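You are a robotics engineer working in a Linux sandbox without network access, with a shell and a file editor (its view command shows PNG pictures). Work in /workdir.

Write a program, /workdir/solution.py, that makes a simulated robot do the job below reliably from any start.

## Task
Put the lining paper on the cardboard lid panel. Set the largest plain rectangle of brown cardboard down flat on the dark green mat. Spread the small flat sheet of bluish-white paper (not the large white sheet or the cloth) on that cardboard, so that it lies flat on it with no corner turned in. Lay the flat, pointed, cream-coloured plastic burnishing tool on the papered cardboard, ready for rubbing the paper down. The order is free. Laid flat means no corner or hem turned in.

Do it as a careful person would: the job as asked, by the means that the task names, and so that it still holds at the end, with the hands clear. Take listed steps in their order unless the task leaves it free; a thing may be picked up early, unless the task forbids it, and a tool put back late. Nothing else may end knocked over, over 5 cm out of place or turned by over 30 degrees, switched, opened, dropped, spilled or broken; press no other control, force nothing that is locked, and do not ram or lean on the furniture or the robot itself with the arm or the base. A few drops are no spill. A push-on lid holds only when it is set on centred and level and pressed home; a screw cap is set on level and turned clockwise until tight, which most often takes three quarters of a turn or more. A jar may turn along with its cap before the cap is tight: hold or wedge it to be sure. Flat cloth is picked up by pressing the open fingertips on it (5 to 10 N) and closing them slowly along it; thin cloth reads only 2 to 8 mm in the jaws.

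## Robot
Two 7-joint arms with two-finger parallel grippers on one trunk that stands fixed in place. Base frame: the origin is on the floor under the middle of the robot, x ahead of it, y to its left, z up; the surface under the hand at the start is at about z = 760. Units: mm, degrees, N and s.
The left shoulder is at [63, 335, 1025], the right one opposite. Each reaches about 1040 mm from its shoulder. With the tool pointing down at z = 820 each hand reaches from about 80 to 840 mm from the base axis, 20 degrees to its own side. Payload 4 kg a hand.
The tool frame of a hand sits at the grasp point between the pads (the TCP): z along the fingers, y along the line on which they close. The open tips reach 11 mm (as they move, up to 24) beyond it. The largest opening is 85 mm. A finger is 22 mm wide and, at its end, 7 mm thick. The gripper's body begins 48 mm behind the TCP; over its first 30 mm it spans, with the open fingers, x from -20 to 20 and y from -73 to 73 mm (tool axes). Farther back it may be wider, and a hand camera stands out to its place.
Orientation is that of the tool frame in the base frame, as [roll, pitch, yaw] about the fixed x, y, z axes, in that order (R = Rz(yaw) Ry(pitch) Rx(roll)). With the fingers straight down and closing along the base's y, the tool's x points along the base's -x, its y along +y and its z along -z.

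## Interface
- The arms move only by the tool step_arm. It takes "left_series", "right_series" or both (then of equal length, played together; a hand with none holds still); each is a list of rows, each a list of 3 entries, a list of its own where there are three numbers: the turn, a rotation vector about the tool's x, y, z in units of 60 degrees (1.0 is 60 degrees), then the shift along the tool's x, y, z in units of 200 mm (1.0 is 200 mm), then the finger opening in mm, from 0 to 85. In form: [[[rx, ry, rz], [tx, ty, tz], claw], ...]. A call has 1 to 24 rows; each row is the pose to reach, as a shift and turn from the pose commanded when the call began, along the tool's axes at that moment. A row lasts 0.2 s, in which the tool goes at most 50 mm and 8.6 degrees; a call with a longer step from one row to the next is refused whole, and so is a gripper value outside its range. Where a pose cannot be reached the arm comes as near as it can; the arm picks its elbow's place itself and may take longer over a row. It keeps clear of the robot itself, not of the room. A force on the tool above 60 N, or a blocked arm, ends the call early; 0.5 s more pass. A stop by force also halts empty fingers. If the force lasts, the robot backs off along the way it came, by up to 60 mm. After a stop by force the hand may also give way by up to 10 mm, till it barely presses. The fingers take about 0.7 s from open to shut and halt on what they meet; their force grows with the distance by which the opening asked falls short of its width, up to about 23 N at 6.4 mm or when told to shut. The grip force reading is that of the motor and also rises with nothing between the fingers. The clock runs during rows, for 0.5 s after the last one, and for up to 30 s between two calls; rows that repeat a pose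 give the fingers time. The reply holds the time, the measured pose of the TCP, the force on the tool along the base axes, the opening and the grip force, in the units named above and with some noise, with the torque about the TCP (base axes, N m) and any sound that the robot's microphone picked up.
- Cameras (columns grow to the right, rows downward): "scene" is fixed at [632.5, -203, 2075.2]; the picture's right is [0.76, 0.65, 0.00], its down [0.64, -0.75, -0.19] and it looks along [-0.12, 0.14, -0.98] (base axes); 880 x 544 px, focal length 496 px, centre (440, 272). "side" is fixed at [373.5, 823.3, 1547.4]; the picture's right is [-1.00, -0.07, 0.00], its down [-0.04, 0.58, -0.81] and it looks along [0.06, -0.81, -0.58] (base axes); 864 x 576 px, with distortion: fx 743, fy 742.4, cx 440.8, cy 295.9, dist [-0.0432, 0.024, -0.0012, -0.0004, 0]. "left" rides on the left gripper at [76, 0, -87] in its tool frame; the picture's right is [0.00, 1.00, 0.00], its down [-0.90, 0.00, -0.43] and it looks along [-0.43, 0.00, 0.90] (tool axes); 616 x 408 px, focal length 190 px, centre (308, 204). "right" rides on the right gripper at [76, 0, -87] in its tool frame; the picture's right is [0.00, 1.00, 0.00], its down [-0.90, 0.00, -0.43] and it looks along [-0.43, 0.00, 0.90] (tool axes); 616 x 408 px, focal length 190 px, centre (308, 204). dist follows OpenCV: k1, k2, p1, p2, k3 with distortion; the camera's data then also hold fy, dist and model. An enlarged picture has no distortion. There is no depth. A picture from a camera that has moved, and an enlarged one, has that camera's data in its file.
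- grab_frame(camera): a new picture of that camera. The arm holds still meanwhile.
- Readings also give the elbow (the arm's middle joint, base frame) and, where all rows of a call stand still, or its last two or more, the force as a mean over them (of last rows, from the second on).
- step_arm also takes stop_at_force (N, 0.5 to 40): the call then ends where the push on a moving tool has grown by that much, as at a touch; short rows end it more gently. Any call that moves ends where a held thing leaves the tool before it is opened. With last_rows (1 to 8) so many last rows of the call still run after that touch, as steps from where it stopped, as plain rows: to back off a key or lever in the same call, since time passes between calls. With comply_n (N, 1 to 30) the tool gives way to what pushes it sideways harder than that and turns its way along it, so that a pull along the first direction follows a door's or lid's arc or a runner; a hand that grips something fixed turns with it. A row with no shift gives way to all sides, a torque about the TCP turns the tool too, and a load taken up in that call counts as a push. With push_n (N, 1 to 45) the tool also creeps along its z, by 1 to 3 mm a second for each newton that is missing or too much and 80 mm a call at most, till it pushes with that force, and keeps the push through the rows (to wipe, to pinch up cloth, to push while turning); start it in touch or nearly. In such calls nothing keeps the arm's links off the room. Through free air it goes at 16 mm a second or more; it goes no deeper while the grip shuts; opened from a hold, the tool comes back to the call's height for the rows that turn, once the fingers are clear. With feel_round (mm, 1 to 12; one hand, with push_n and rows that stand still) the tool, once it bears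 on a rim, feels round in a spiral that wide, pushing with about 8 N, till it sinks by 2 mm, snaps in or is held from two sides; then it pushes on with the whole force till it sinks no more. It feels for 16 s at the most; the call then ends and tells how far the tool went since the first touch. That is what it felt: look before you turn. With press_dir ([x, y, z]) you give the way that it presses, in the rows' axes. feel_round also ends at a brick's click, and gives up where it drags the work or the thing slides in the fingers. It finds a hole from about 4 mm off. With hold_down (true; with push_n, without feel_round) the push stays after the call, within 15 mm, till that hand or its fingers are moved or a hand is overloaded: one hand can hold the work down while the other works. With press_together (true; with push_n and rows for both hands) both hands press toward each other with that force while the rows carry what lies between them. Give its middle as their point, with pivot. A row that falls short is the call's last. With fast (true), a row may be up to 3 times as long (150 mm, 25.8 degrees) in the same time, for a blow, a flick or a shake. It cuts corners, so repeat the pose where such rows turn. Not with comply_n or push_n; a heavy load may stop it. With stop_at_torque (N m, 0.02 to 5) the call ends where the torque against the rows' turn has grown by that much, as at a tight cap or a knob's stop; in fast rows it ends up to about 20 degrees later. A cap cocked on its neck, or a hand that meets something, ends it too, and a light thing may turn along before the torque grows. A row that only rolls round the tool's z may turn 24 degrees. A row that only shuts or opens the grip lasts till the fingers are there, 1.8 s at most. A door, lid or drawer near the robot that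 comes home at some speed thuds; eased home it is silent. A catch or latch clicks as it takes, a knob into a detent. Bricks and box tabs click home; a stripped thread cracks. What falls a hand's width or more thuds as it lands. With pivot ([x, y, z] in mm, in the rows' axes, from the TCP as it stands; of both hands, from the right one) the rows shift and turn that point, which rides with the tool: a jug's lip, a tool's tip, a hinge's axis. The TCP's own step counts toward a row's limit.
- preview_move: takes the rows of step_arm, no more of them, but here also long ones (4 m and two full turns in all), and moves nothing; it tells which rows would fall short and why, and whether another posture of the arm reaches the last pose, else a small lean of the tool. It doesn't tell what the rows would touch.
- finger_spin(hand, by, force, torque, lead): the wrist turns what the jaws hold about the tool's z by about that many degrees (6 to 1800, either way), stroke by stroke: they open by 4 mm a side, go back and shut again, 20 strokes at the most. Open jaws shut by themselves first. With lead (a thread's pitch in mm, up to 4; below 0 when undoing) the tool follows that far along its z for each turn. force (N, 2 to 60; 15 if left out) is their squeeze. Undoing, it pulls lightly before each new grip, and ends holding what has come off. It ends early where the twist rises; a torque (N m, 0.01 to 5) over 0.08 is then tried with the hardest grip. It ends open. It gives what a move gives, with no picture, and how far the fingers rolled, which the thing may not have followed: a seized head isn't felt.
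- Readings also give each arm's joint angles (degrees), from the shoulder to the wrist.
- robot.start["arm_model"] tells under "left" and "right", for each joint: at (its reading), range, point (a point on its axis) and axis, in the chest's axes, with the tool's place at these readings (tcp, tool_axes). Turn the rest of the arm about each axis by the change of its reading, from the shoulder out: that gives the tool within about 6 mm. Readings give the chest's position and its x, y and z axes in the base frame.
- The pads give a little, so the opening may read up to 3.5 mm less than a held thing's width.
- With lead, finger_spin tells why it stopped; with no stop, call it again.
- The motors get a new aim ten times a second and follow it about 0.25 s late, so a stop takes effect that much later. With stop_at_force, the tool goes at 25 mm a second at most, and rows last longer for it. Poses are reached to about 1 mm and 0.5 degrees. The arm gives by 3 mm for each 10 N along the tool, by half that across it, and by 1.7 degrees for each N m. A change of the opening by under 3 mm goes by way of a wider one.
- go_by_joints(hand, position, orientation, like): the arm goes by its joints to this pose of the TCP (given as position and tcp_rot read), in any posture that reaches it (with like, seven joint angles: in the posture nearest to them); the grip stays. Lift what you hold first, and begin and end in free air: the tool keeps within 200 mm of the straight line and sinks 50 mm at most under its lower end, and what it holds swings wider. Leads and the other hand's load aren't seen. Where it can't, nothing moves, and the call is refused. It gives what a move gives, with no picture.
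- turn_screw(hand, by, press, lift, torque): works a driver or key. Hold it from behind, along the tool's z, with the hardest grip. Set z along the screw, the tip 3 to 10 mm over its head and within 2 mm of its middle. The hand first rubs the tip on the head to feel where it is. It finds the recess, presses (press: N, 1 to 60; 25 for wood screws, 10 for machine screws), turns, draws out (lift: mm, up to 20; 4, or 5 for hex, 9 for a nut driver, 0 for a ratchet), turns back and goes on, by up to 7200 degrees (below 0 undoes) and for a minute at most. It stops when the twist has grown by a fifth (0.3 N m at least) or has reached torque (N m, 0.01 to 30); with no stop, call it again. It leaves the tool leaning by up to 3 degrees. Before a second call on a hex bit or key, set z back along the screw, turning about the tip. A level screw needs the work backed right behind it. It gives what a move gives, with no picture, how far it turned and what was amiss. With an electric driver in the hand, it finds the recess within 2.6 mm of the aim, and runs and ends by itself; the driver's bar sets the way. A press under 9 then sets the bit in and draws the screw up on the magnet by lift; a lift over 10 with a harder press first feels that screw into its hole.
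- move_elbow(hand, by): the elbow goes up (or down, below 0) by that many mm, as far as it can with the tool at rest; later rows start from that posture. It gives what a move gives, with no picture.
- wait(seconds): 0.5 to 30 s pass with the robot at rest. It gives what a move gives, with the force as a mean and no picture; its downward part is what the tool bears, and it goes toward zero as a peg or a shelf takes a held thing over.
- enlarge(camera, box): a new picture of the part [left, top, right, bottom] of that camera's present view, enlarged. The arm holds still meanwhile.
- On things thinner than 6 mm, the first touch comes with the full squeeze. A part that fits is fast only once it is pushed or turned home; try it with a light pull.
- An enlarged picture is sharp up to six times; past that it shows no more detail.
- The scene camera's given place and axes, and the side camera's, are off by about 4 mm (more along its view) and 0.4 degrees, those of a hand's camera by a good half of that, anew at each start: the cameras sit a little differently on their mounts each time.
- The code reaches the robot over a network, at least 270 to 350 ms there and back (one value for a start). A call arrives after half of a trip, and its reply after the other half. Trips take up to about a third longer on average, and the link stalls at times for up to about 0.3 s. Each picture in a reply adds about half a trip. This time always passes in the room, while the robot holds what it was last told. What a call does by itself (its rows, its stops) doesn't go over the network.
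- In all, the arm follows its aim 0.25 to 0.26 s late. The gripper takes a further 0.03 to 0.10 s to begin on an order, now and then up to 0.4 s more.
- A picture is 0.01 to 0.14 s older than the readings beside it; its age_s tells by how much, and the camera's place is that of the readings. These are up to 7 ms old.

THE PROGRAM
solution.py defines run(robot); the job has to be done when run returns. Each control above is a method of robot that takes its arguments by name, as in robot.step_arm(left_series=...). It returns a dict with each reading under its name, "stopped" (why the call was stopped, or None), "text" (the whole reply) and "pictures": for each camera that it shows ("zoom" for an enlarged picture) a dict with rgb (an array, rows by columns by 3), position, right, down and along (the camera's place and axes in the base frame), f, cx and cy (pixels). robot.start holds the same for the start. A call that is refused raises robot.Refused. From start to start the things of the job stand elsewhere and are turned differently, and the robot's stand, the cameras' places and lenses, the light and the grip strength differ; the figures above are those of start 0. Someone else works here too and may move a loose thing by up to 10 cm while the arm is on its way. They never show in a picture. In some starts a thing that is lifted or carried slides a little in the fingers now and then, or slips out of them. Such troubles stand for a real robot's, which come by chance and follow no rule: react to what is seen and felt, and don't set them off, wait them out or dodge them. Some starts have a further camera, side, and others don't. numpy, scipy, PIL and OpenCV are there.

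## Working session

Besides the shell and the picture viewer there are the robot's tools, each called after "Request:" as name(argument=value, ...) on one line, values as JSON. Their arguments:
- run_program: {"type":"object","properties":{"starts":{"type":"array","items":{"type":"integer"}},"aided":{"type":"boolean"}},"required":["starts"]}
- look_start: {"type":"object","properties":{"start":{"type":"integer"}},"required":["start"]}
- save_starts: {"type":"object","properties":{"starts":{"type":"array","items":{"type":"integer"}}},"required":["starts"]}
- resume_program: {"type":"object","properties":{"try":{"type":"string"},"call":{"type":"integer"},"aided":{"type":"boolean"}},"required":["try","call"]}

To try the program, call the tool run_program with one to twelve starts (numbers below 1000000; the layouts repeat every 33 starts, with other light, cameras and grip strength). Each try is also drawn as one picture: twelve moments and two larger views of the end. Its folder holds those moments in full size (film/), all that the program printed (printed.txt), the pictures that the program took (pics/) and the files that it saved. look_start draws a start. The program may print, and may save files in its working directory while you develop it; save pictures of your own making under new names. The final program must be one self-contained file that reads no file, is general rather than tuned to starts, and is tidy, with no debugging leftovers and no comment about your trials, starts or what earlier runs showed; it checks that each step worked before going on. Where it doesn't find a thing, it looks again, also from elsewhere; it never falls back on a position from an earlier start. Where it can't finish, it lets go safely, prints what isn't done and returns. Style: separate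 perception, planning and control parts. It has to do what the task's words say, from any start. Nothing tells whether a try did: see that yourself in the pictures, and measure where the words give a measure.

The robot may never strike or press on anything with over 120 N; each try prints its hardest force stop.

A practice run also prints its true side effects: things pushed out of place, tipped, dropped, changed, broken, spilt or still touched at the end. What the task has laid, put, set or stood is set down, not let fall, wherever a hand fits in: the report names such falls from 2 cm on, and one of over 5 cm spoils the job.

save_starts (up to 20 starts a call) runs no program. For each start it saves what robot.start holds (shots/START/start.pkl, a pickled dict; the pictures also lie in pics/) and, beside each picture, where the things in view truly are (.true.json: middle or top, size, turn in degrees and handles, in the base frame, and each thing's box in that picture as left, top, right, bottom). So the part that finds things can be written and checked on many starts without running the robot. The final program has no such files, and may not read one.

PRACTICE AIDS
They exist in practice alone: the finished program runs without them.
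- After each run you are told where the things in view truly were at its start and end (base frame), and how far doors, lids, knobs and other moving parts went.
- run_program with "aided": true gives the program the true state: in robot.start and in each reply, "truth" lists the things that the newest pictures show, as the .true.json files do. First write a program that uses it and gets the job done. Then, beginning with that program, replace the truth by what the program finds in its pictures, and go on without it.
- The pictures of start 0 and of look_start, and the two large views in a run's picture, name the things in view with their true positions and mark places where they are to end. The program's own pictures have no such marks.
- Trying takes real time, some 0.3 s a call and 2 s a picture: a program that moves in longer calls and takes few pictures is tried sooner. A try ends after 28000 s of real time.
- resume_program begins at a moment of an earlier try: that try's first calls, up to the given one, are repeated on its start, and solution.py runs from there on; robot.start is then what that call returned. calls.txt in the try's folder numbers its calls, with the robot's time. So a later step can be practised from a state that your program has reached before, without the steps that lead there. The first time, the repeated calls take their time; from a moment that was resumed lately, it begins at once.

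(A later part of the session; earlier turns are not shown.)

```bash
cd /workdir; cat > dev/summ.py <<'E'
import pickle, json, glob, numpy as np, cv2
ims=[]
for s in range(33):
    d=pickle.load(open(f'shots/{s}/start.pkl','rb'))
    th={}
    for f in glob.glob(f'shots/{s}/pics/*.true.json'):
        for t in json.load(open(f))['things']:
            if t['name']=='lid panel' and 'top' in t: continue
            th[t['name']]=t
    g=lambda n:(th[n]['centre'],th[n].get('yaw')) if n in th else None
    print(s, 'side' in d['pictures'], g('lid panel'), g('lining paper'), g('burnisher'), d['pictures']['scene']['rgb'].shape[:2], d['pictures']['scene']['f'], d['pictures']['left']['f'], 'dist' in d['pictures']['scene'], 'dist' in d['pictures']['left'])
    ims.append(cv2.resize(d['pictures']['scene']['rgb'],(660,408),interpolation=cv2.INTER_AREA)[:,:,::-1].copy())
    cv2.putText(ims[-1],str(s),(5,25),0,0.9,(0,255,255),2)
for k in range(1):
    cv2.imwrite(f'dev/m{k}.png',np.vstack([np.hstack(ims[k*9+1+3*r:k*9+4+3*r]) for r in range(3)]))
E
python3 dev/summ.py
```

```text
0 True ([469.0, 230.0, 909.0], 0.0) ([460.0, -100.0, 760.0], None) ([414.0, -480.0, 764.0], -77.0) (544, 880) 496.5 190.3 False False
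1 True ([519.0, 280.0, 909.0], 0.0) ([510.0, -50.0, 760.0], None) ([306.0, -232.0, 764.0], -68.0) (544, 880) 626.3 190.3 False False
2 True ([469.0, 230.0, 909.0], 0.0) ([460.0, -100.0, 760.0], None) ([384.0, -280.0, 764.0], 15.0) (544, 880) 661.8 190.3 False False
3 True ([519.0, 280.0, 909.0], 0.0) ([510.0, -50.0, 760.0], None) ([381.0, -340.0, 764.0], -33.0) (544, 880) 443.2 190.3 False False
4 True ([519.0, 230.0, 909.0], 0.0) ([510.0, -100.0, 760.0], None) ([416.0, -385.0, 764.0], -146.0) (544, 880) 541.5 190.3 False False
5 True ([519.0, 230.0, 909.0], 0.0) ([510.0, -100.0, 760.0], None) ([326.0, -267.0, 764.0], -142.0) (544, 880) 747.3 190.3 False False
6 True ([469.0, 280.0, 909.0], 0.0) ([460.0, -50.0, 760.0], None) ([361.0, -246.0, 764.0], -58.0) (544, 880) 463.6 190.3 False False
7 True ([469.0, 280.0, 909.0], 0.0) ([460.0, -50.0, 760.0], None) ([409.0, -198.0, 764.0], -76.0) (544, 880) 399.7 190.3 False False
8 True ([469.0, 180.0, 909.0], 0.0) ([460.0, -150.0, 760.0], None) ([292.0, -212.0, 764.0], 150.0) (544, 880) 395.7 190.3 False False
9 True ([469.0, 180.0, 909.0], 0.0) ([460.0, -150.0, 760.0], None) ([341.0, -305.0, 764.0], -162.0) (544, 880) 747.3 190.3 False False
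10 True ([469.0, 130.0, 909.0], 0.0) ([460.0, -200.0, 760.0], None) ([309.0, -258.0, 764.0], 120.0) (544, 880) 747.3 190.3 False False
11 True ([469.0, 280.0, 909.0], 0.0) ([460.0, -50.0, 760.0], None) ([383.0, -192.0, 764.0], -83.0) (544, 880) 568.6 190.3 False False
12 True ([519.0, 230.0, 909.0], 0.0) ([510.0, -100.0, 760.0], None) ([284.0, -255.0, 764.0], -74.0) (544, 880) 397.2 190.3 False False
13 True ([519.0, 280.0, 909.0], 0.0) ([510.0, -50.0, 760.0], None) ([444.0, -508.0, 764.0], 98.0) (544, 880) 518.9 190.3 False False
14 True ([469.0, 280.0, 909.0], 0.0) ([460.0, -50.0, 760.0], None) ([326.0, -201.0, 764.0], 67.0) (544, 880) 413.5 190.3 False False
15 True ([519.0, 180.0, 909.0], 0.0) ([510.0, -150.0, 760.0], None) ([355.0, -337.0, 764.0], -96.0) (544, 880) 591.5 190.3 False False
16 True ([519.0, 230.0, 909.0], 0.0) ([510.0, -100.0, 760.0], None) ([466.0, -374.0, 764.0], 77.0) (544, 880) 531.1 190.3 False False
17 True ([519.0, 230.0, 909.0], 0.0) ([510.0, -100.0, 760.0], None) ([317.0, -312.0, 764.0], -35.0) (544, 880) 472.3 190.3 False False
18 True ([469.0, 230.0, 909.0], 0.0) ([460.0, -100.0, 760.0], None) ([315.0, -225.0, 764.0], -124.0) (544, 880) 747.3 190.3 False False
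19 True ([519.0, 280.0, 909.0], 0.0) ([510.0, -50.0, 760.0], None) ([303.0, -310.0, 764.0], 17.0) (544, 880) 436.8 190.3 False False
20 True ([569.0, 230.0, 909.0], 0.0) ([560.0, -100.0, 760.0], None) ([499.0, -376.0, 764.0], 79.0) (544, 880) 490.6 190.3 False False
21 True ([519.0, 180.0, 909.0], 0.0) ([510.0, -150.0, 760.0], None) ([312.0, -268.0, 764.0], -112.0) (544, 880) 427.9 190.3 False False
22 True ([469.0, 230.0, 909.0], 0.0) ([460.0, -100.0, 760.0], None) ([396.0, -558.0, 764.0], 72.0) (544, 880) 553.0 190.3 False False
23 True ([519.0, 230.0, 909.0], 0.0) ([510.0, -100.0, 760.0], None) ([437.0, -252.0, 764.0], 39.0) (544, 880) 638.1 190.3 False False
24 True ([469.0, 230.0, 909.0], 0.0) ([460.0, -100.0, 760.0], None) ([260.0, -231.0, 764.0], 174.0) (544, 880) 412.4 190.3 False False
25 True ([519.0, 280.0, 909.0], 0.0) ([510.0, -50.0, 760.0], None) ([447.0, -367.0, 764.0], -107.0) (544, 880) 677.9 190.3 False False
26 True ([469.0, 230.0, 909.0], 0.0) ([461.0, -100.0, 760.0], None) ([407.0, -178.0, 765.0], 179.0) (544, 880) 747.3 190.3 False False
27 True ([469.0, 280.0, 909.0], 0.0) ([460.0, -50.0, 760.0], None) ([338.0, -230.0, 764.0], 113.0) (544, 880) 477.4 190.3 False False
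28 True ([469.0, 180.0, 909.0], 0.0) ([460.0, -150.0, 760.0], None) ([426.0, -312.0, 764.0], -79.0) (544, 880) 549.5 190.3 False False
29 True ([469.0, 230.0, 909.0], 0.0) ([460.0, -100.0, 760.0], None) ([306.0, -157.0, 764.0], 51.0) (544, 880) 550.1 190.3 False False
30 True ([469.0, 230.0, 909.0], 0.0) ([460.0, -100.0, 760.0], None) ([382.0, -409.0, 764.0], 167.0) (544, 880) 506.6 190.3 False False
31 True ([469.0, 230.0, 909.0], 0.0) ([460.0, -100.0, 760.0], None) ([299.0, -296.0, 764.0], 29.0) (544, 880) 452.2 190.3 False False
32 True ([519.0, 180.0, 909.0], 0.0) ([510.0, -150.0, 760.0], None) ([383.0, -545.0, 764.0], -3.0) (544, 880) 521.7 190.3 False False
```

View /workdir/dev/m0.png

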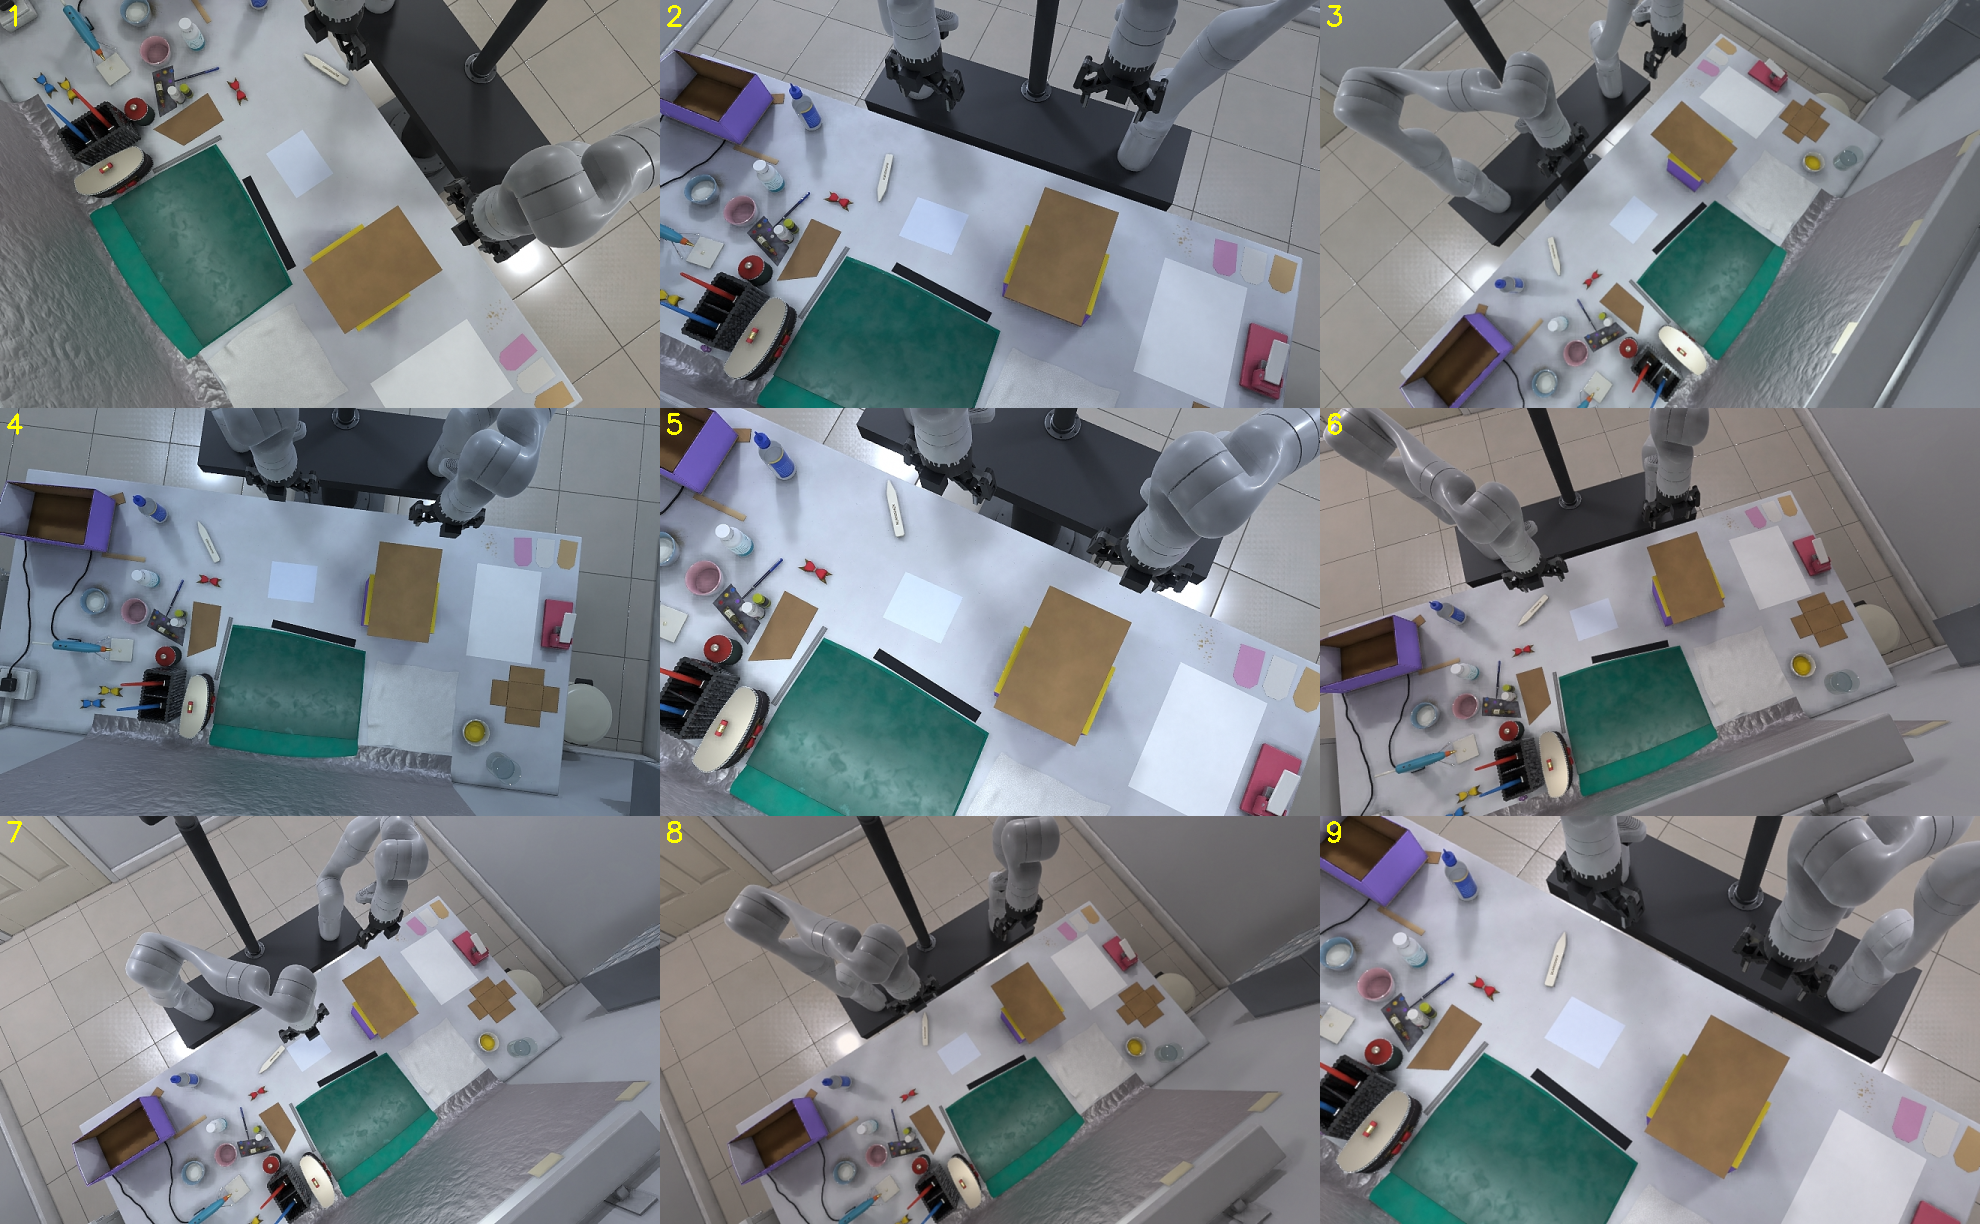

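```bash
cd /workdir; cat > dev/kin.py <<'E'
import numpy as np, pickle
from scipy.spatial.transform import Rotation as Rot
class Kin:
    def __init__(s, start, hand):
        m=start['arm_model'][hand]
        s.at=np.array(m['at']); s.rng=np.array(m['range']); s.pt=np.array(m['point'])+np.array(start['chest position']); s.ax=np.array(m['axis']); s.ax/=np.linalg.norm(s.ax,axis=1)[:,None]
        s.tcp=np.array(m['tcp'])+np.array(start['chest position']); s.R=np.array(m['tool_axes']).T
    def fk(s,q):
        R=np.eye(3); t=np.zeros(3); P=[];A=[]
        for i in range(7):
            P.append(R@s.pt[i]+t); A.append(R@s.ax[i])
            r=Rot.from_rotvec(s.ax[i]*np.radians(q[i]-s.at[i])).as_matrix()
            t=t+R@(s.pt[i]-r@s.pt[i]); R=R@r
        return R@s.tcp+t, R@s.R, np.array(P), np.array(A)
    def ik(s,p,R,q,it=60):
        q=np.array(q,float)
        for _ in range(it):
            pp,RR,P,A=s.fk(q)
            e=np.r_[(p-pp)/300,Rot.from_matrix(R@RR.T).as_rotvec()]
            if np.abs(e).max()<1e-3: break
            J=np.vstack([np.cross(A,pp-P).T/300,A.T])
            free=np.ones(7)
            for _ in range(3):
                Jf=J*free
                dq=Jf.T@np.linalg.solve(Jf@Jf.T+1e-3*np.eye(6),e)
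                dq=np.degrees(dq); dq*=min(1,15/np.abs(dq).max())
                bad=((q+dq<s.rng[:,0])|(q+dq>s.rng[:,1]))&(free>0)
                if not bad.any(): break
                free[bad]=0
            q=np.clip(q+dq,s.rng[:,0],s.rng[:,1])
        return q,np.abs(e).max(),P[3]
def frame(z,y):
    z=np.array(z,float); z/=np.linalg.norm(z); y=np.array(y,float); y-=z*(y@z); y/=np.linalg.norm(y)
    return np.c_[np.cross(y,z),y,z]
if __name__=='__main__':
    np.set_printoptions(precision=0,suppress=True)
    st=pickle.load(open('shots/0/start.pkl','rb'))
    k=Kin(st,'right')
    for dx,dy in [(0,0),(100,0),(0,-100),(50,50),(0,50)]:
      for sg in (1,-1):
        print(dx,dy,sg)
        q=k.at; p0,R0,_,_=k.fk(q)
        n=np.array([np.sin(np.radians(9)),0,np.cos(np.radians(9))])
        def pit(a,yaw=0):
            a=np.radians(a); return Rot.from_euler('z',yaw,degrees=True).as_matrix()@frame([np.cos(a),0,-np.sin(a)],sg*np.array([np.sin(a),0,np.cos(a)]))
        W=[([390,80,921],frame([0,1,0],sg*n)),([390,155,921],frame([0,1,0],sg*n)),([390,155,970],frame([0,1,0],sg*n)),([660,-20,970],pit(0)),([660,-20,810],pit(15)),([660,-20,790],pit(50))]
        for p,R in W:
            p=np.array(p,float)+[dx,dy,0]
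            rv=Rot.from_matrix(R@R0.T).as_rotvec(); worst=0
            for t in np.linspace(0,1,20):
                q,e,el=k.ik(p0+(p-p0)*t,Rot.from_rotvec(rv*t).as_matrix()@R0,q); worst=max(worst,e)
            print('   ',p,q,round(worst,3),el); p0,R0=p,R
E
python3 dev/kin.py
```

```text
0 0 1
    [390.  80. 921.] [-30. 106. -80. 122.  15.  -3. 175.] 0.001 [ 405. -544.  913.]
    [390. 155. 921.] [-18. 107. -82. 117.  15. -10. 175.] 0.0 [ 442. -464.  911.]
    [390. 155. 970.] [-17.  99. -85. 119.  10. -12. 171.] 0.0 [ 455. -462.  963.]
    [660. -20. 970.] [   5.   96.  -83.  109.    6. -114.  175.] 0.0 [ 479. -306.  989.]
    [660. -20. 810.] [   3.  107.  -81.  104.    2. -108.  171.] 0.0 [ 463. -317.  905.]
    [660. -20. 790.] [  1.  89. -87.  93. -51. -90. 175.] 0.001 [ 481. -334. 1040.]
0 0 -1
    [390.  80. 921.] [-27.  87. -81. 124. 172.   6. 173.] 0.172 [ 430. -530. 1051.]
    [390. 155. 921.] [-15.  88. -82. 118. 172.  12. 173.] 0.175 [ 463. -451. 1043.]
    [390. 155. 970.] [-16.  87. -86. 119. 172.  13. 173.] 0.175 [ 460. -457. 1052.]
    [660. -20. 970.] [ 91.  88.  79. 112. 152.  24.  28.] 0.12 [  64.   91. 1036.]
    [660. -20. 810.] [ 86.  90.  65. 107. 154.  23.  26.] 0.0 [  97.   89. 1022.]
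    [660. -20. 790.] [ 58.  56.  34.  95. 175.  -4.  50.] 0.0 [ 250.  -38. 1260.]
100 0 1
    [490.  80. 921.] [-29. 106. -86. 104.  14.  14. 173.] 0.0 [ 412. -534.  917.]
    [490. 155. 921.] [-18. 106. -87.  99.  14.   8. 173.] 0.0 [ 443. -465.  916.]
    [490. 155. 970.] [-18.  99. -88. 101.  11.   7. 169.] 0.0 [ 453. -467.  962.]
    [760. -20. 970.] [  1.  95. -84.  94.   5. -95. 175.] 0.0 [ 480. -332.  993.]
    [760. -20. 810.] [  1. 105. -83.  89.  -0. -90. 173.] 0.0 [ 468. -333.  923.]
    [760. -20. 790.] [ 17.  63. -31.  74. -90. -41. 175.] 0.005 [ 421. -229. 1216.]
100 0 -1
    [490.  80. 921.] [-26.  85. -80. 105. 173. -11. 166.] 0.184 [ 432. -521. 1071.]
    [490. 155. 921.] [-15.  85. -80. 100. 173.  -5. 166.] 0.188 [ 461. -451. 1067.]
    [490. 155. 970.] [-16.  84. -83. 101. 173.  -6. 166.] 0.188 [ 457. -459. 1078.]
    [760. -20. 970.] [ 77.  87.  78.  97. 150.  22.  35.] 0.141 [ 161.   78. 1044.]
    [760. -20. 810.] [ 73.  89.  65.  92. 154.  20.  33.] 0.0 [ 193.   69. 1028.]
    [760. -20. 790.] [ 46.  61.  29.  75. 175. -14.  56.] 0.0 [ 321.  -67. 1224.]
0 -100 1
    [390. -20. 921.] [-48. 106. -78. 125.  16.  11. 174.] 0.001 [ 327. -638.  918.]
    [390.  55. 921.] [-35. 106. -79. 123.  16.  -0. 174.] 0.0 [ 389. -569.  915.]
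    [390.  55. 970.] [-33.  99. -83. 125.  12.  -2. 170.] 0.0 [ 401. -569.  964.]
    [ 660. -120.  970.] [  -9.   96.  -81.  121.    8. -113.  175.] 0.0 [ 472. -409.  989.]
    [ 660. -120.  810.] [ -11.  107.  -76.  116.    5. -106.  171.] 0.0 [ 454. -420.  907.]
    [ 660. -120.  790.] [-13.  87. -84. 104. -52. -86. 175.] 0.001 [ 467. -433. 1056.]
0 -100 -1
    [390. -20. 921.] [ -92. -116. -102.  136.  -38. -113.  155.] 0.414 [ 62.  46. 835.]
    [390.  55. 921.] [ -94. -116.  -95.  128.  -34. -113.  155.] 0.414 [ 74.  45. 835.]
    [390.  55. 970.] [ -98. -116.  -85.  129.  -35. -113.  145.] 0.288 [100.  43. 835.]
    [ 660. -120.  970.] [-102. -120.  -69.  122.   22.  -44.  130.] 0.274 [123.  25. 808.]
    [ 660. -120.  810.] [ -98. -125.  -81.  116.   24.  -44.  125.] 0.0 [ 97.  11. 781.]
    [ 660. -120.  790.] [-113.  -98.  -78.  104.   62.  -70.  127.] 0.001 [210.  58. 962.]
50 50 1
    [440. 130. 921.] [-22. 106. -84. 110.  14.   1. 174.] 0.001 [ 432. -494.  915.]
    [440. 205. 921.] [-11. 106. -86. 104.  14.  -3. 174.] 0.0 [ 456. -418.  914.]
    [440. 205. 970.] [-11.  99. -87. 105.  10.  -5. 170.] 0.0 [ 467. -418.  964.]
    [710.  30. 970.] [   9.   96.  -85.   94.    5. -104.  175.] 0.0 [ 476. -275.  990.]
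    [710.  30. 810.] [  9. 106. -84.  89.   0. -98. 172.] 0.0 [ 463. -279.  915.]
    [710.  30. 790.] [ 10.  78. -68.  76. -65. -71. 175.] 0.001 [ 466. -268. 1116.]
50 50 -1
    [440. 130. 921.] [-19.  86. -81. 112. 174.   2. 168.] 0.182 [ 452. -479. 1060.]
    [440. 205. 921.] [ -9.  87. -81. 105. 174.   6. 168.] 0.182 [ 473. -404. 1055.]
    [440. 205. 970.] [-10.  85. -84. 106. 174.   6. 168.] 0.182 [ 471. -410. 1066.]
    [710.  30. 970.] [ 86.  86.  77.  97. 133.  17.  51.] 0.132 [ 102.   88. 1049.]
    [710.  30. 810.] [ 81.  88.  64.  92. 136.  15.  49.] 0.0 [ 137.   84. 1034.]
    [710.  30. 790.] [ 58.  63.  39.  78. 158. -16.  62.] 0.0 [ 262.  -13. 1214.]
0 50 1
    [390. 130. 921.] [-22. 106. -81. 119.  15.  -8. 174.] 0.0 [ 432. -491.  912.]
    [390. 205. 921.] [-10. 107. -84. 112.  15. -13. 174.] 0.0 [ 457. -412.  911.]
    [390. 205. 970.] [ -9.  99. -86. 114.  10. -15. 171.] 0.0 [ 469. -409.  964.]
    [660.  30. 970.] [  11.   96.  -84.  101.    5. -113.  175.] 0.0 [ 473. -259.  989.]
    [660.  30. 810.] [  10.  107.  -84.   97.    1. -107.  171.] 0.0 [ 459. -268.  907.]
    [660.  30. 790.] [  8.  88. -86.  85. -52. -89. 175.] 0.001 [ 478. -284. 1043.]
0 50 -1
    [390. 130. 921.] [-19.  88. -81. 120. 174.  11. 171.] 0.171 [ 454. -476. 1045.]
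    [390. 205. 921.] [ -8.  89. -82. 113. 174.  15. 171.] 0.172 [ 475. -397. 1039.]
    [390. 205. 970.] [ -8.  88. -85. 114. 174.  15. 171.] 0.171 [ 474. -403. 1049.]
    [660.  30. 970.] [ 93.  90.  82. 104. 144.  13.  34.] 0.117 [  46.   91. 1017.]
    [660.  30. 810.] [ 89.  91.  68. 100. 146.  13.  32.] 0.0 [  77.   90. 1012.]
    [660.  30. 790.] [ 62.  59.  37.  88. 172. -11.  48.] 0.0 [ 233.  -12. 1239.]
```

```bash
cd /workdir; cat > dev/post.py <<'E'
import sys; sys.path.insert(0,'dev')
from kin import *
np.set_printoptions(precision=0,suppress=True,linewidth=150)
st=pickle.load(open('shots/0/start.pkl','rb'))
k=Kin(st,'right')
rng=np.random.default_rng(0)
n=np.array([np.sin(np.radians(9)),0,np.cos(np.radians(9))])
def sols(p,R):
    out={}
    for i in range(80):
        q0=rng.uniform(k.rng[:,0],k.rng[:,1]); q0[1]=abs(q0[1]); q0[0]=rng.uniform(-90,90)
        q,e,el=k.ik(np.array(p,float),R,q0)
        if e<2e-3 and q[1]>0 and el[2]>950:
            key=(int(el[2]//100),q[5]>0, el[1]>-335+ (p[1]+335)*0.3)
            m=min(np.min(q-k.rng[:,0]),np.min(k.rng[:,1]-q))
            if key not in out or m>out[key][0]: out[key]=(m,q,el)
    for kk in sorted(out): print('     ',round(out[kk][0]),out[kk][1],out[kk][2])
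for sg in (1,-1):
    def pit(a,yaw=0):
        a=np.radians(a); return Rot.from_euler('z',yaw,degrees=True).as_matrix()@frame([np.cos(a),0,-np.sin(a)],sg*np.array([np.sin(a),0,np.cos(a)]))
    for name,p,R in [('grasp',[390,155,921],frame([0,1,0],sg*n)),('place',[660,-20,810],pit(15)),('steep',[660,-20,790],pit(50))]:
        print(sg,name); sols(p,R)
E
python3 dev/post.py
```

```text
1 grasp
      28 [-16.  96. -72. 117.  57. -19. 126.] [ 460. -454.  987.]
      28 [-11.  85. -60. 117.  68. -33. 108.] [ 469. -422. 1067.]
      28 [ -15.   93.  -69.  117. -118.   23.  -61.] [ 464. -447. 1011.]
      28 [ -7.  77. -50. 117.  70. -44. 101.] [ 466. -384. 1122.]
      4 [  51.   65.   33.  119.   50. -113.   63.] [ 304.  -34. 1199.]
      28 [  -9.   80.  -55.  117. -111.   39.  -76.] [ 468. -401. 1100.]
      27 [ 13.  63. -20. 118.  67. -73.  87.] [ 426. -252. 1218.]
      26 [ 29.  60.   2. 118.  62. -91.  79.] [ 380. -156. 1235.]
      27 [  27.   60.   -1.  118. -118.   89. -100.] [ 386. -167. 1235.]
1 place
      28 [ 90.  98.  75. 107.   0. -20.  -8.] [ 73.  85. 959.]
      4 [  5.  98. -70. 104. 171. 106. -23.] [ 477. -300.  976.]
      17 [  12.   84.  -54.  104.  -24. -100.  138.] [ 471. -253. 1071.]
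      38 [ 84.  85.  59. 107. -35. -26.  40.] [ 116.   86. 1056.]
      37 [  80.   80.   53.  107.  138.   31. -128.] [ 139.   78. 1090.]
      40 [ 39.  66.  -9. 105. -46. -75. 103.] [ 361.  -91. 1196.]
      39 [ 50.  65.   6. 106. 131.  65. -87.] [ 310.  -40. 1200.]
1 steep
      1 [   3.  101. -103.   93.  -38. -102. -174.] [ 474. -325.  951.]
      33 [ 77.  93.  97.  96.  74. -59. -69.] [164.  77. 994.]
      20 [  2.  96. -96.  93. 136.  97.   1.] [ 479. -331.  988.]
      5 [  2.  83. -78.  93. -57. -83. 170.] [ 477. -329. 1085.]
      46 [ 77.  80.  80.  96.  82. -42. -64.] [ 167.   72. 1091.]
      34 [  2.  83. -79.  93. 123.  83. -10.] [ 477. -329. 1084.]
      13 [  6.  70. -59.  93. -67. -66. 162.] [ 451. -296. 1177.]
      45 [  4.  74. -66.  93. 116.  72. -15.] [ 462. -311. 1146.]
      49 [ 72.  68.  62.  96. -88.  24. 119.] [ 192.   38. 1180.]
      18 [ 11.  63. -46.  93. -73. -55. 157.] [ 425. -263. 1223.]
      50 [ 64.  59.  45.  95. 110. -10. -71.] [ 226.   -6. 1236.]
      52 [ 16.  59. -38.  93. 103.  49. -24.] [ 407. -240. 1246.]
-1 grasp
      28 [-16.  95. -71. 117.  59. -20. -57.] [ 462. -452.  994.]
      28 [-15.  92. -68. 117.  63. -24. -62.] [ 465. -445. 1017.]
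      28 [ -10.   83.  -57.  117. -111.   36.  106.] [ 469. -412. 1083.]
      28 [ -2.  72. -43. 117.  70. -52. -83.] [ 459. -352. 1156.]
      1 [  54.   67.   36.  119.   48. -116. -120.] [ 293.  -20. 1188.]
      28 [  -2.   73.  -43.  117. -110.   52.   97.] [ 460. -354. 1154.]
      2 [  53.   66.   35.  119. -132.  115.   61.] [ 297.  -25. 1192.]
      27 [ 10.  64. -25. 118.  67. -69. -91.] [ 433. -271. 1210.]
      6 [  49.   64.   29.  119.   52. -111. -115.] [ 313.  -47. 1207.]
      22 [  34.   60.    8.  119. -120.   95.   76.] [ 367. -131. 1234.]
-1 place
      6 [ 90.  99.  76. 107.   3. -20. 169.] [ 71.  85. 954.]
      11 [ 88.  93.  69. 107. 164.  21.  13.] [ 86.  89. 997.]
      16 [  11.   85.  -55.  104.  -23. -101.  -41.] [ 472. -256. 1066.]
      38 [  83.   84.   58.  107.  -37.  -28. -136.] [ 121.   84. 1065.]
      16 [ 12.  85. -54. 104. 156. 101. 138.] [ 471. -254. 1070.]
      25 [ 85.  88.  63. 107. 150.  24.  31.] [ 103.   88. 1035.]
      40 [ 39.  66. -10. 105. -45. -75. -77.] [ 364.  -94. 1196.]
      40 [ 38.  66. -12. 105. 135.  76. 104.] [ 368. -100. 1194.]
-1 steep
      21 [  1.  95. -95.  93. -45. -96.   1.] [ 480. -332.  993.]
      32 [  77.   94.   98.   96. -107.   61.  -70.] [164.  76. 987.]
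      34 [  2.  83. -78.  93. -57. -83. -10.] [ 477. -329. 1085.]
      41 [ 77.  85.  87.  96.  79. -49. 114.] [ 163.   77. 1055.]
      3 [  1.  85. -82.  93. 126.  86. 172.] [ 479. -332. 1066.]
      46 [ 77.  80.  80.  96. -98.  42. -64.] [ 167.   72. 1090.]
      38 [  2.  80. -75.  93. -59. -79. -12.] [ 473. -325. 1105.]
      50 [ 70.  65.  57.  95.  96. -20. 118.] [ 201.   26. 1198.]
      52 [  9.  65. -52.  93. -71. -60. -21.] [ 436. -278. 1206.]
      52 [ 16.  59. -37.  93. -77. -48. -25.] [ 405. -238. 1247.]
      50 [  58.   56.   34.   95.  -10.    4. -125.] [ 250.  -37. 1259.]
```

```bash
cd /workdir; cat > dev/lib0.py <<'E'
import numpy as np, cv2
from scipy.spatial.transform import Rotation as Rot
np.set_printoptions(precision=1, suppress=True, linewidth=160)
UP=np.array([0,0,1.])
def unit(v):
    v=np.asarray(v,float); return v/np.linalg.norm(v)
def frame(z,y):
    z=unit(z); y=np.array(y,float); y=unit(y-z*(y@z))
    return np.c_[np.cross(y,z),y,z]
def rz(a): return Rot.from_euler('z',a,degrees=True).as_matrix()
def rotv(ax,a): return Rot.from_rotvec(unit(ax)*np.radians(a)).as_matrix()
class Arm:
    def __init__(s,W,hand):
        s.W=W; s.h=hand; s.claw=85.
    def g(s,k): return s.W.last[s.h+'_'+k]
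    @property
    def p(s): return np.array(s.g('position'))
    @property
    def R(s): return Rot.from_euler('xyz',s.g('tcp_rot'),degrees=True).as_matrix()
    def show(s,tag):
        print(f"{tag}: t={s.W.last['t']:.1f} p={s.p} rot={s.g('tcp_rot')} F={s.g('wrist_force')} M={s.g('moment')} w={s.g('grip_width')} gf={s.g('finger_force')} q={s.g('joint angles')} el={s.g('elbow')} stop={s.W.last.get('stopped')}")
    def send(s,poses,**kw):
        p0,R0=s.p,s.R
        rows=[[ (Rot.from_matrix(R0.T@R).as_rotvec(degrees=True)/60).tolist(), (R0.T@(p-p0)/200).tolist(), float(c)] for p,R,c in poses]
        s.claw=poses[-1][2]
        return s.W.take(s.W.robot.step_arm(**{s.h+'_series':rows},**kw))
    def move(s,p=None,R=None,claw=None,step=35,turn=6.5,**kw):
        p0,R0=s.p,s.R
        p=p0 if p is None else np.array(p,float); R=R0 if R is None else R
        c0=s.claw; c=c0 if claw is None else claw
        rv=Rot.from_matrix(R0.T@R).as_rotvec()
        n=int(max(1,np.ceil(max(np.linalg.norm(p-p0)/step,np.degrees(np.linalg.norm(rv))/turn))))
        poses=[(p0+(p-p0)*t,R0@Rot.from_rotvec(rv*t).as_matrix(),c0+(c-c0)*t) for t in np.arange(1,n+1)/n]
        for i in range(0,n,24):
            r=s.send(poses[i:i+24],**kw)
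            if r['stopped']: break
        return r
    def grip(s,c,n=1,**kw):
        c0=s.claw
        rows=[[[0,0,0],[0,0,0],float(c0+(c-c0)*(i+1)/n)] for i in range(n)]
        s.claw=c
        return s.W.take(s.W.robot.step_arm(**{s.h+'_series':rows},**kw))
    def joints(s,p,R,like=None):
        kw={} if like is None else {'like':list(map(float,like))}
        return s.W.take(s.W.robot.go_by_joints(hand=s.h,position=list(map(float,p)),orientation=Rot.from_matrix(R).as_euler('xyz',degrees=True).tolist(),**kw))
class World:
    def __init__(s,robot):
        s.robot=robot; s.last=dict(robot.start); s.truth={}; s.take(robot.start); s.L=Arm(s,'left'); s.Rr=Arm(s,'right'); s.n=0
    def take(s,r):
        s.last.update(r)
        t=r.get('truth') or []
        if isinstance(t,dict): t=t.get('things',t)
        for x in t:
            if 'top' in x: continue
            s.truth[x['name']]=x
        return r
    def snap(s,cam,name,box=None):
        r=s.take(s.robot.grab_frame(camera=cam) if box is None else s.robot.enlarge(camera=cam,box=list(map(int,box))))
        pic=r['pictures'][cam if box is None else 'zoom']
        s.n+=1; cv2.imwrite(f'x{s.n:02d}_{name}.png',pic['rgb'][:,:,::-1]); return pic
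    def zoom(s,cam,name,P,half):
        c=s.robot.start['pictures'].get(cam) or s.snap(cam,'tmp'); d=np.array(P)-c['position']; z=d@c['along']
        u=c['cx']+c['f']*(d@c['right'])/z; v=c['cy']+c['f']*(d@c['down'])/z; h=c['f']*half/z
        H,Wd=c['rgb'].shape[:2]
        return s.snap(cam,name,[max(0,u-h*1.5),max(0,v-h),min(Wd,u+h*1.5),min(H,v+h)])
    def tell(s,*names):
        for n in names:
            print('   TRUE',{k:v for k,v in s.truth.get(n,{}).items() if k not in('box','size')})
E
cat > dev/e1.py <<'E'
def run(robot):
    W=World(robot); A=W.Rr
    print(robot.start.keys()); print(robot.start['truth'])
    pan=W.truth['lid panel']; c=np.array(pan['centre']); mat=np.array(W.truth['craft mat']['centre'])
    t=np.radians(9); n=np.array([np.sin(t),0,np.cos(t)]); u=np.array([np.cos(t),0,-np.sin(t)]); v=np.array([0,1.,0])
    R=frame(v,-n); g=c-80*u-(87.5-12)*v
    r=A.joints(g-100*v+[0,0,60],R,[10,64,-25,118,67,-69,-91]); print(r['text']); print(r.keys(), r['pictures'].keys())
    r=A.move(g-60*v,R,40); print(r['text']); print(r.keys(), r['pictures'].keys())
    W.snap('right','pre'); W.snap('side','pre')
    A.move(g,R,step=15); A.show('in')
    W.snap('right','in'); W.snap('left','in')
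    A.grip(0,6); A.show('shut')
    A.move(g+[0,0,50],R,step=10); A.show('lift'); W.take(robot.wait(seconds=1)); A.show('wait')
    W.snap('side','lift'); W.snap('right','lift'); W.tell('lid panel')
    def pit(a):
        a=np.radians(a); return frame([np.cos(a),0,-np.sin(a)],-np.array([np.sin(a),0,np.cos(a)]))
    A.move(g+[0,-60,60],frame(v,-UP),step=20); A.show('level')
    tgt=mat+[-27,-30,0]
    A.move([tgt[0]-75,tgt[1]+80,980],pit(0),step=25,turn=5); A.show('over')
    W.snap('side','over'); W.tell('lid panel')
    A.move([tgt[0]-70,tgt[1]+80,860],pit(22),step=20,turn=4); A.show('tilted')
    W.snap('side','tilted'); W.tell('lid panel')
    A.move([tgt[0]-70,tgt[1]+80,820],pit(22),step=3,stop_at_force=2); A.show('touch')
    W.zoom('side','touch',tgt+[-80,0,30],170); W.snap('side','touch'); W.tell('lid panel')
E
cat dev/lib0.py dev/e1.py > solution.py
```

```text
(no output)
```

Request:
run_program(starts=[0], aided=true)

```text
start 0: the program ran to its end; ended at 41 s after 20 calls; force stops 0; side effects: lid panel is still touched; picture: runs/003_start0/film.png
truly, at the start (base frame, mm): lid panel middle [469.0, 230.0, 909.0], turned 0.0 degrees; craft mat middle [779.0, -64.0, 764.0], turned -90.0 degrees; lining paper middle [460.0, -100.0, 760.0]; lid panel top [469.0, 230.0, 911.0], turned 0.0 degrees; burnisher middle [414.0, -480.0, 764.0], turned -77.0 degrees; keepsake box lid middle [497.0, 230.0, 888.0], turned to -0.0 degrees (shut 0.0, open 110.0); keepsake box middle [501.0, 230.0, 822.0], turned -90.0 degrees; keepsake box drawer middle [483.0, 230.0, 782.0], slid to -0.0 (shut 0.0, open 95.0)
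truly, at the end (base frame, mm): lid panel middle [755.0, -92.0, 799.0], turned -90.0 degrees; craft mat middle [779.0, -64.0, 764.0], turned -90.0 degrees; lining paper middle [460.0, -100.0, 760.0]; lid panel top [756.0, -92.0, 800.0], turned -90.0 degrees; burnisher middle [414.0, -480.0, 764.0], turned -77.0 degrees; foam strip middle [614.0, -13.0, 761.0], turned 84.0 degrees; desk pad middle [807.0, -63.0, 768.0], turned -90.0 degrees; straightedge middle [696.0, -289.0, 761.0], turned 174.0 degrees; keepsake box middle [501.0, 230.0, 822.0], turned -90.0 degrees; keepsake box lid middle [497.0, 230.0, 888.0], turned to -0.0 degrees (shut 0.0, open 110.0); keepsake box drawer middle [483.0, 230.0, 782.0], slid to -0.0 (shut 0.0, open 95.0); cardboard offcut middle [649.0, -359.0, 761.0], turned -90.0 degrees; cotton cloth middle [804.0, 322.0, 761.0]; trinket box middle [871.0, -325.0, 797.0], turned -90.0 degrees; glitter lid middle [871.0, -330.0, 829.0], turned -90.0 degrees; bow middle [489.0, -362.0, 765.0], turned -95.0 degrees
truly, parts that move: keepsake box lid turns from 0 (shut) to 110 (open) degrees: -0 at the start, -0 to -0 on the way, -0 at the end; keepsake box drawer slides from 0 (shut) to 95 (open) mm: -0 at the start, -0 to -0 on the way, -0 at the end
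ight_position', 'right_tcp_rot', 'right_wrist_force', 'right_moment', 'right_grip_width', 'right_finger_force', 'right_joint angles', 'right_elbow', "right joints allow a turn about the tool's z of", 'chest position', 'chest axes', 'truth', 'pictures']) dict_keys([])
in: t=17.2 p=[390.4 153.9 921.1] rot=[-90.0, 9.1, 0.0] F=[-0.8, -0.2, -0.7] M=[-0.01, -0.03, -0.02] w=40.1 gf=0.0 q=[14.9, 62.2, -17.3, 117.8, 66.3, -75.6, -93.9] el=[418.4, -240.7, 1225.0] stop=None
shut: t=21.4 p=[390.1 153.4 921.4] rot=[-89.8, 9.0, 0.0] F=[0.2, 0.3, 0.7] M=[0.1, -0.06, 0.0] w=3.6 gf=18.8 q=[14.8, 62.4, -17.4, 117.9, 66.4, -75.8, -93.7] el=[418.2, -240.3, 1221.9] stop=None
lift: t=23.5 p=[391.  154.6 971. ] rot=[-90.0, 9.1, 0.0] F=[-0.1, -0.4, -0.7] M=[-0.02, 0.0, 0.0] w=3.6 gf=18.9 q=[13.7, 54.8, -19.6, 119.5, 65.8, -72.5, -99.1] el=[392.1, -254.0, 1268.7] stop=None
wait: t=25.3 p=[391.  154.7 970.7] rot=[-90.0, 9.2, 0.0] F=[0.0, -0.7, -0.5] M=[-0.01, 0.03, 0.01] w=3.6 gf=18.4 q=[13.7, 54.9, -19.6, 119.5, 65.8, -72.6, -99.1] el=[392.3, -252.7, 1267.9] stop=None
   TRUE {'name': 'lid panel', 'centre': [470.0, 231.0, 958.0], 'yaw': 0.0, 'tilt': 9, 'foot_top_z': [935.0, 981.0]}
level: t=28.0 p=[389.9  93.9 983.4] rot=[-90.1, 0.1, 0.3] F=[1.3, -0.5, 0.2] M=[-0.02, 0.01, -0.01] w=3.6 gf=18.4 q=[7.5, 51.4, -15.5, 124.3, 73.7, -76.8, -91.8] el=[387.0, -294.2, 1285.8] stop=None
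over: t=32.6 p=[675.  -11.7 980.4] rot=[-89.6, 0.1, -90.2] F=[0.5, -0.3, -0.5] M=[0.02, 0.0, -0.02] w=3.6 gf=18.5 q=[27.2, 58.4, -28.6, 106.5, -38.7, -92.3, -60.1] el=[377.3, -172.4, 1248.8] stop=None
   TRUE {'name': 'lid panel', 'centre': [752.0, -92.0, 980.0], 'yaw': -90.0, 'tilt': 0, 'foot_top_z': [978.0, 983.0]}
tilted: t=35.3 p=[681.7 -16.9 858.1] rot=[-112.3, -0.2, -90.1] F=[-0.6, 0.4, 0.1] M=[0.02, 0.01, -0.02] w=3.6 gf=18.0 q=[21.6, 61.3, -33.5, 102.8, -47.0, -72.9, -52.9] el=[403.8, -201.0, 1232.9] stop=None
   TRUE {'name': 'lid panel', 'centre': [753.0, -97.0, 830.0], 'yaw': -90.0, 'tilt': 22, 'foot_top_z': [794.0, 865.0]}
touch: t=39.5 p=[683.4 -12.8 826.9] rot=[-111.8, 0.1, -89.6] F=[-0.3, 0.7, -0.3] M=[-0.01, -0.09, 0.02] w=3.6 gf=18.6 q=[22.6, 65.5, -31.8, 101.5, -43.7, -74.3, -56.0] el=[414.2, -189.8, 1202.1] stop=stopped in row 13 (right hand): the force on the tool changed by as much as was asked; the commanded pose now lies on the row's line, as far along as the tool got
   TRUE {'name': 'lid panel', 'centre': [755.0, -92.0, 799.0], 'yaw': -90.0, 'tilt': 21, 'foot_top_z': [765.0, 832.0]}
```

```bash
cd /workdir; ls runs/003_start0 runs/003_start0/*/; cat runs/003_start0/calls.txt | cut -c1-200; head -c 5000 runs/003_start0/printed.txt | tail -c 3200
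```

```text
runs/003_start0:
calls.txt
film
film.png
pics
printed.txt
solution.py
x01_pre.png
x02_pre.png
x03_in.png
x04_in.png
x05_lift.png
x06_lift.png
x07_over.png
x08_tilted.png
x09_touch.png
x10_touch.png

runs/003_start0/film/:
00_0s.png
01_0s.png
02_13s.png
03_13s.png
04_22s.png
05_22s.png
06_28s.png
07_28s.png
08_35s.png
09_35s.png
10_41s.png
11_41s.png

runs/003_start0/pics/:
000_left.json
000_left.png
000_right.json
000_right.png
000_scene.json
000_scene.png
000_side.json
000_side.png
004_right.json
004_right.png
005_side.json
005_side.png
007_right.json
007_right.png
008_left.json
008_left.png
013_side.json
013_side.png
014_right.json
014_right.png
018_side.json
018_side.png
021_side.json
021_side.png
023_zoom.json
023_zoom.png
024_side.json
024_side.png
1 13.2 s go_by_joints
2 14.6 s step_arm
3 14.9 s grab_frame
4 15.4 s grab_frame
5 17.2 s step_arm
6 17.6 s grab_frame
7 18.0 s grab_frame
8 21.4 s step_arm
9 23.5 s step_arm
10 25.3 s wait
11 25.6 s grab_frame
12 26.1 s grab_frame
13 28.0 s step_arm
14 32.6 s step_arm
15 32.9 s grab_frame
16 35.3 s step_arm
17 35.6 s grab_frame
18 39.5 s step_arm
19 39.8 s enlarge
20 40.3 s grab_frame
.4
left_finger_force: 0.0
left_joint angles: [31.2, 1.9, 0.6, 79.9, 0.0, 98.2, 149.4]
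left_elbow: [75.4, 328.6, 1443.8]
right_position: [390.2, 54.6, 981.3]
right_tcp_rot: [-89.9, 8.8, 0.1]
right_wrist_force: [-0.1, 0.0, 0.7]
right_moment: [0.0, -0.01, 0.04]
right_grip_width: 85.1
right_finger_force: 0.1
right_joint angles: [2.9, 51.3, -13.1, 126.4, 79.3, -79.5, -99.7]
right_elbow: [389.4, -320.3, 1290.3]
chest position: [-0.1, -0.1, 1025.0]
chest axes: [[1.0, 0.0, 0.0], [0.0, 1.0, 0.0], [0.0, 0.0, 1.0]]
dict_keys(['stopped', 'text', 't', 'left_position', 'left_tcp_rot', 'left_wrist_force', 'left_moment', 'left_grip_width', 'left_finger_force', 'left_joint angles', 'left_elbow', 'right_position', 'right_tcp_rot', 'right_wrist_force', 'right_moment', 'right_grip_width', 'right_finger_force', 'right_joint angles', 'right_elbow', 'chest position', 'chest axes', 'truth', 'pictures']) dict_keys([])
t: 14.6
left_position: [339.0, 163.0, 1180.5]
left_tcp_rot: [-180.0, 0.0, -180.0]
left_wrist_force: [0.1, 0.3, 0.0]
left_moment: [-0.01, -0.03, -0.01]
left_grip_width: 85.4
left_finger_force: 0.1
left_joint angles: [31.2, 1.9, 0.5, 79.9, 0.0, 98.2, 149.4]
left_elbow: [75.4, 328.6, 1443.8]
right_position: [389.0, 94.7, 922.1]
right_tcp_rot: [-90.1, 9.1, -0.2]
right_wrist_force: [0.3, 0.8, -0.3]
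right_moment: [0.03, 0.0, 0.0]
right_grip_width: 40.1
right_finger_force: 0.0
right_joint angles: [8.5, 61.4, -14.2, 122.7, 73.5, -78.9, -92.5]
right_elbow: [428.4, -276.9, 1225.8]
right joints allow a turn about the tool's z of: [90.0, -280.0]
chest position: [-0.1, -0.0, 1025.0]
chest axes: [[1.0, 0.0, 0.0], [0.0, 1.0, -0.0001], [0.0, 0.0001, 1.0]]
dict_keys(['stopped', 'text', 't', 'left_position', 'left_tcp_rot', 'left_wrist_force', 'left_moment', 'left_grip_width', 'left_finger_force', 'left_joint angles', 'left_elbow', 'right_position', 'right_tcp_rot', 'right_wrist_force', 'right_moment', 'right_grip_width', 'right_finger_force', 'right_joint angles', 'right_elbow', "right joints allow a turn about the tool's z of", 'chest position', 'chest axes', 'truth', 'pictures']) dict_keys([])
in: t=17.2 p=[390.4 153.9 921.1] rot=[-90.0, 9.1, 0.0] F=[-0.8, -0.2, -0.7] M=[-0.01, -0.03, -0.02] w=40.1 gf=0.0 q=[14.9, 62.2, -17.3, 117.8, 66.3, -75.6, -93.9] el=[418.4, -240.7, 1225.0] stop=None
shut: t=21.4 p=[390.1 153.4 921.4] rot=[-89.8, 9.0, 0.0] F=[0.2, 0.3, 0.7] M=[0.1, -0.06, 0.0] w=3.6 gf=18.8 q=[14.8, 62.4, -17.4, 117.9, 66.4, -75.8, -93.7] el=[418.2, -240.3, 1221.9] stop=None
lift: t=23.5 p=[391.  154.6 971. ] rot=[-90.0, 9.1, 0.0] F=[-0.1, -0.4, -0.7] M=[-0.02, 0.0, 0.0] w=3.6 gf=18.9 q=[13.7, 54.8, -19.6, 119.5, 65.8, -72.5, -99.1] el=[392.1, -254.0, 1268.7] stop=None
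wait: t=25.3 p=[391.  154.7 970.7] rot=[-90.0, 9.2, 0.0] F=[0.0, -0.7, -0.5] M=[-0.01, 0.03, 0.01] w=3.6 gf=18.4 q=[13.7, 54.9, -19.6, 119.5, 65.8, -72.6, -99.1] el=[392.3, -252.7, 1267.9] stop=None
   TRUE {'name': 'lid panel', 'centre': [470.0, 231.0, 958.0], 'yaw': 0.0, 'tilt': 9, 'foot_top_z': [935.0, 981.0]}
level: t=28.0 p=[389.9  93.9 983.4] rot=[-90.1, 0.1, 0.3] F=[1.3, -0.5, 0.2] M=[-0.02, 0.01, -0.01] w=3.6 gf=18.4 q=[7.5, 51.4, -15.5, 124.3, 73.7, -76.8, -91.8] el=[387.0, -294.2, 1285.8
```

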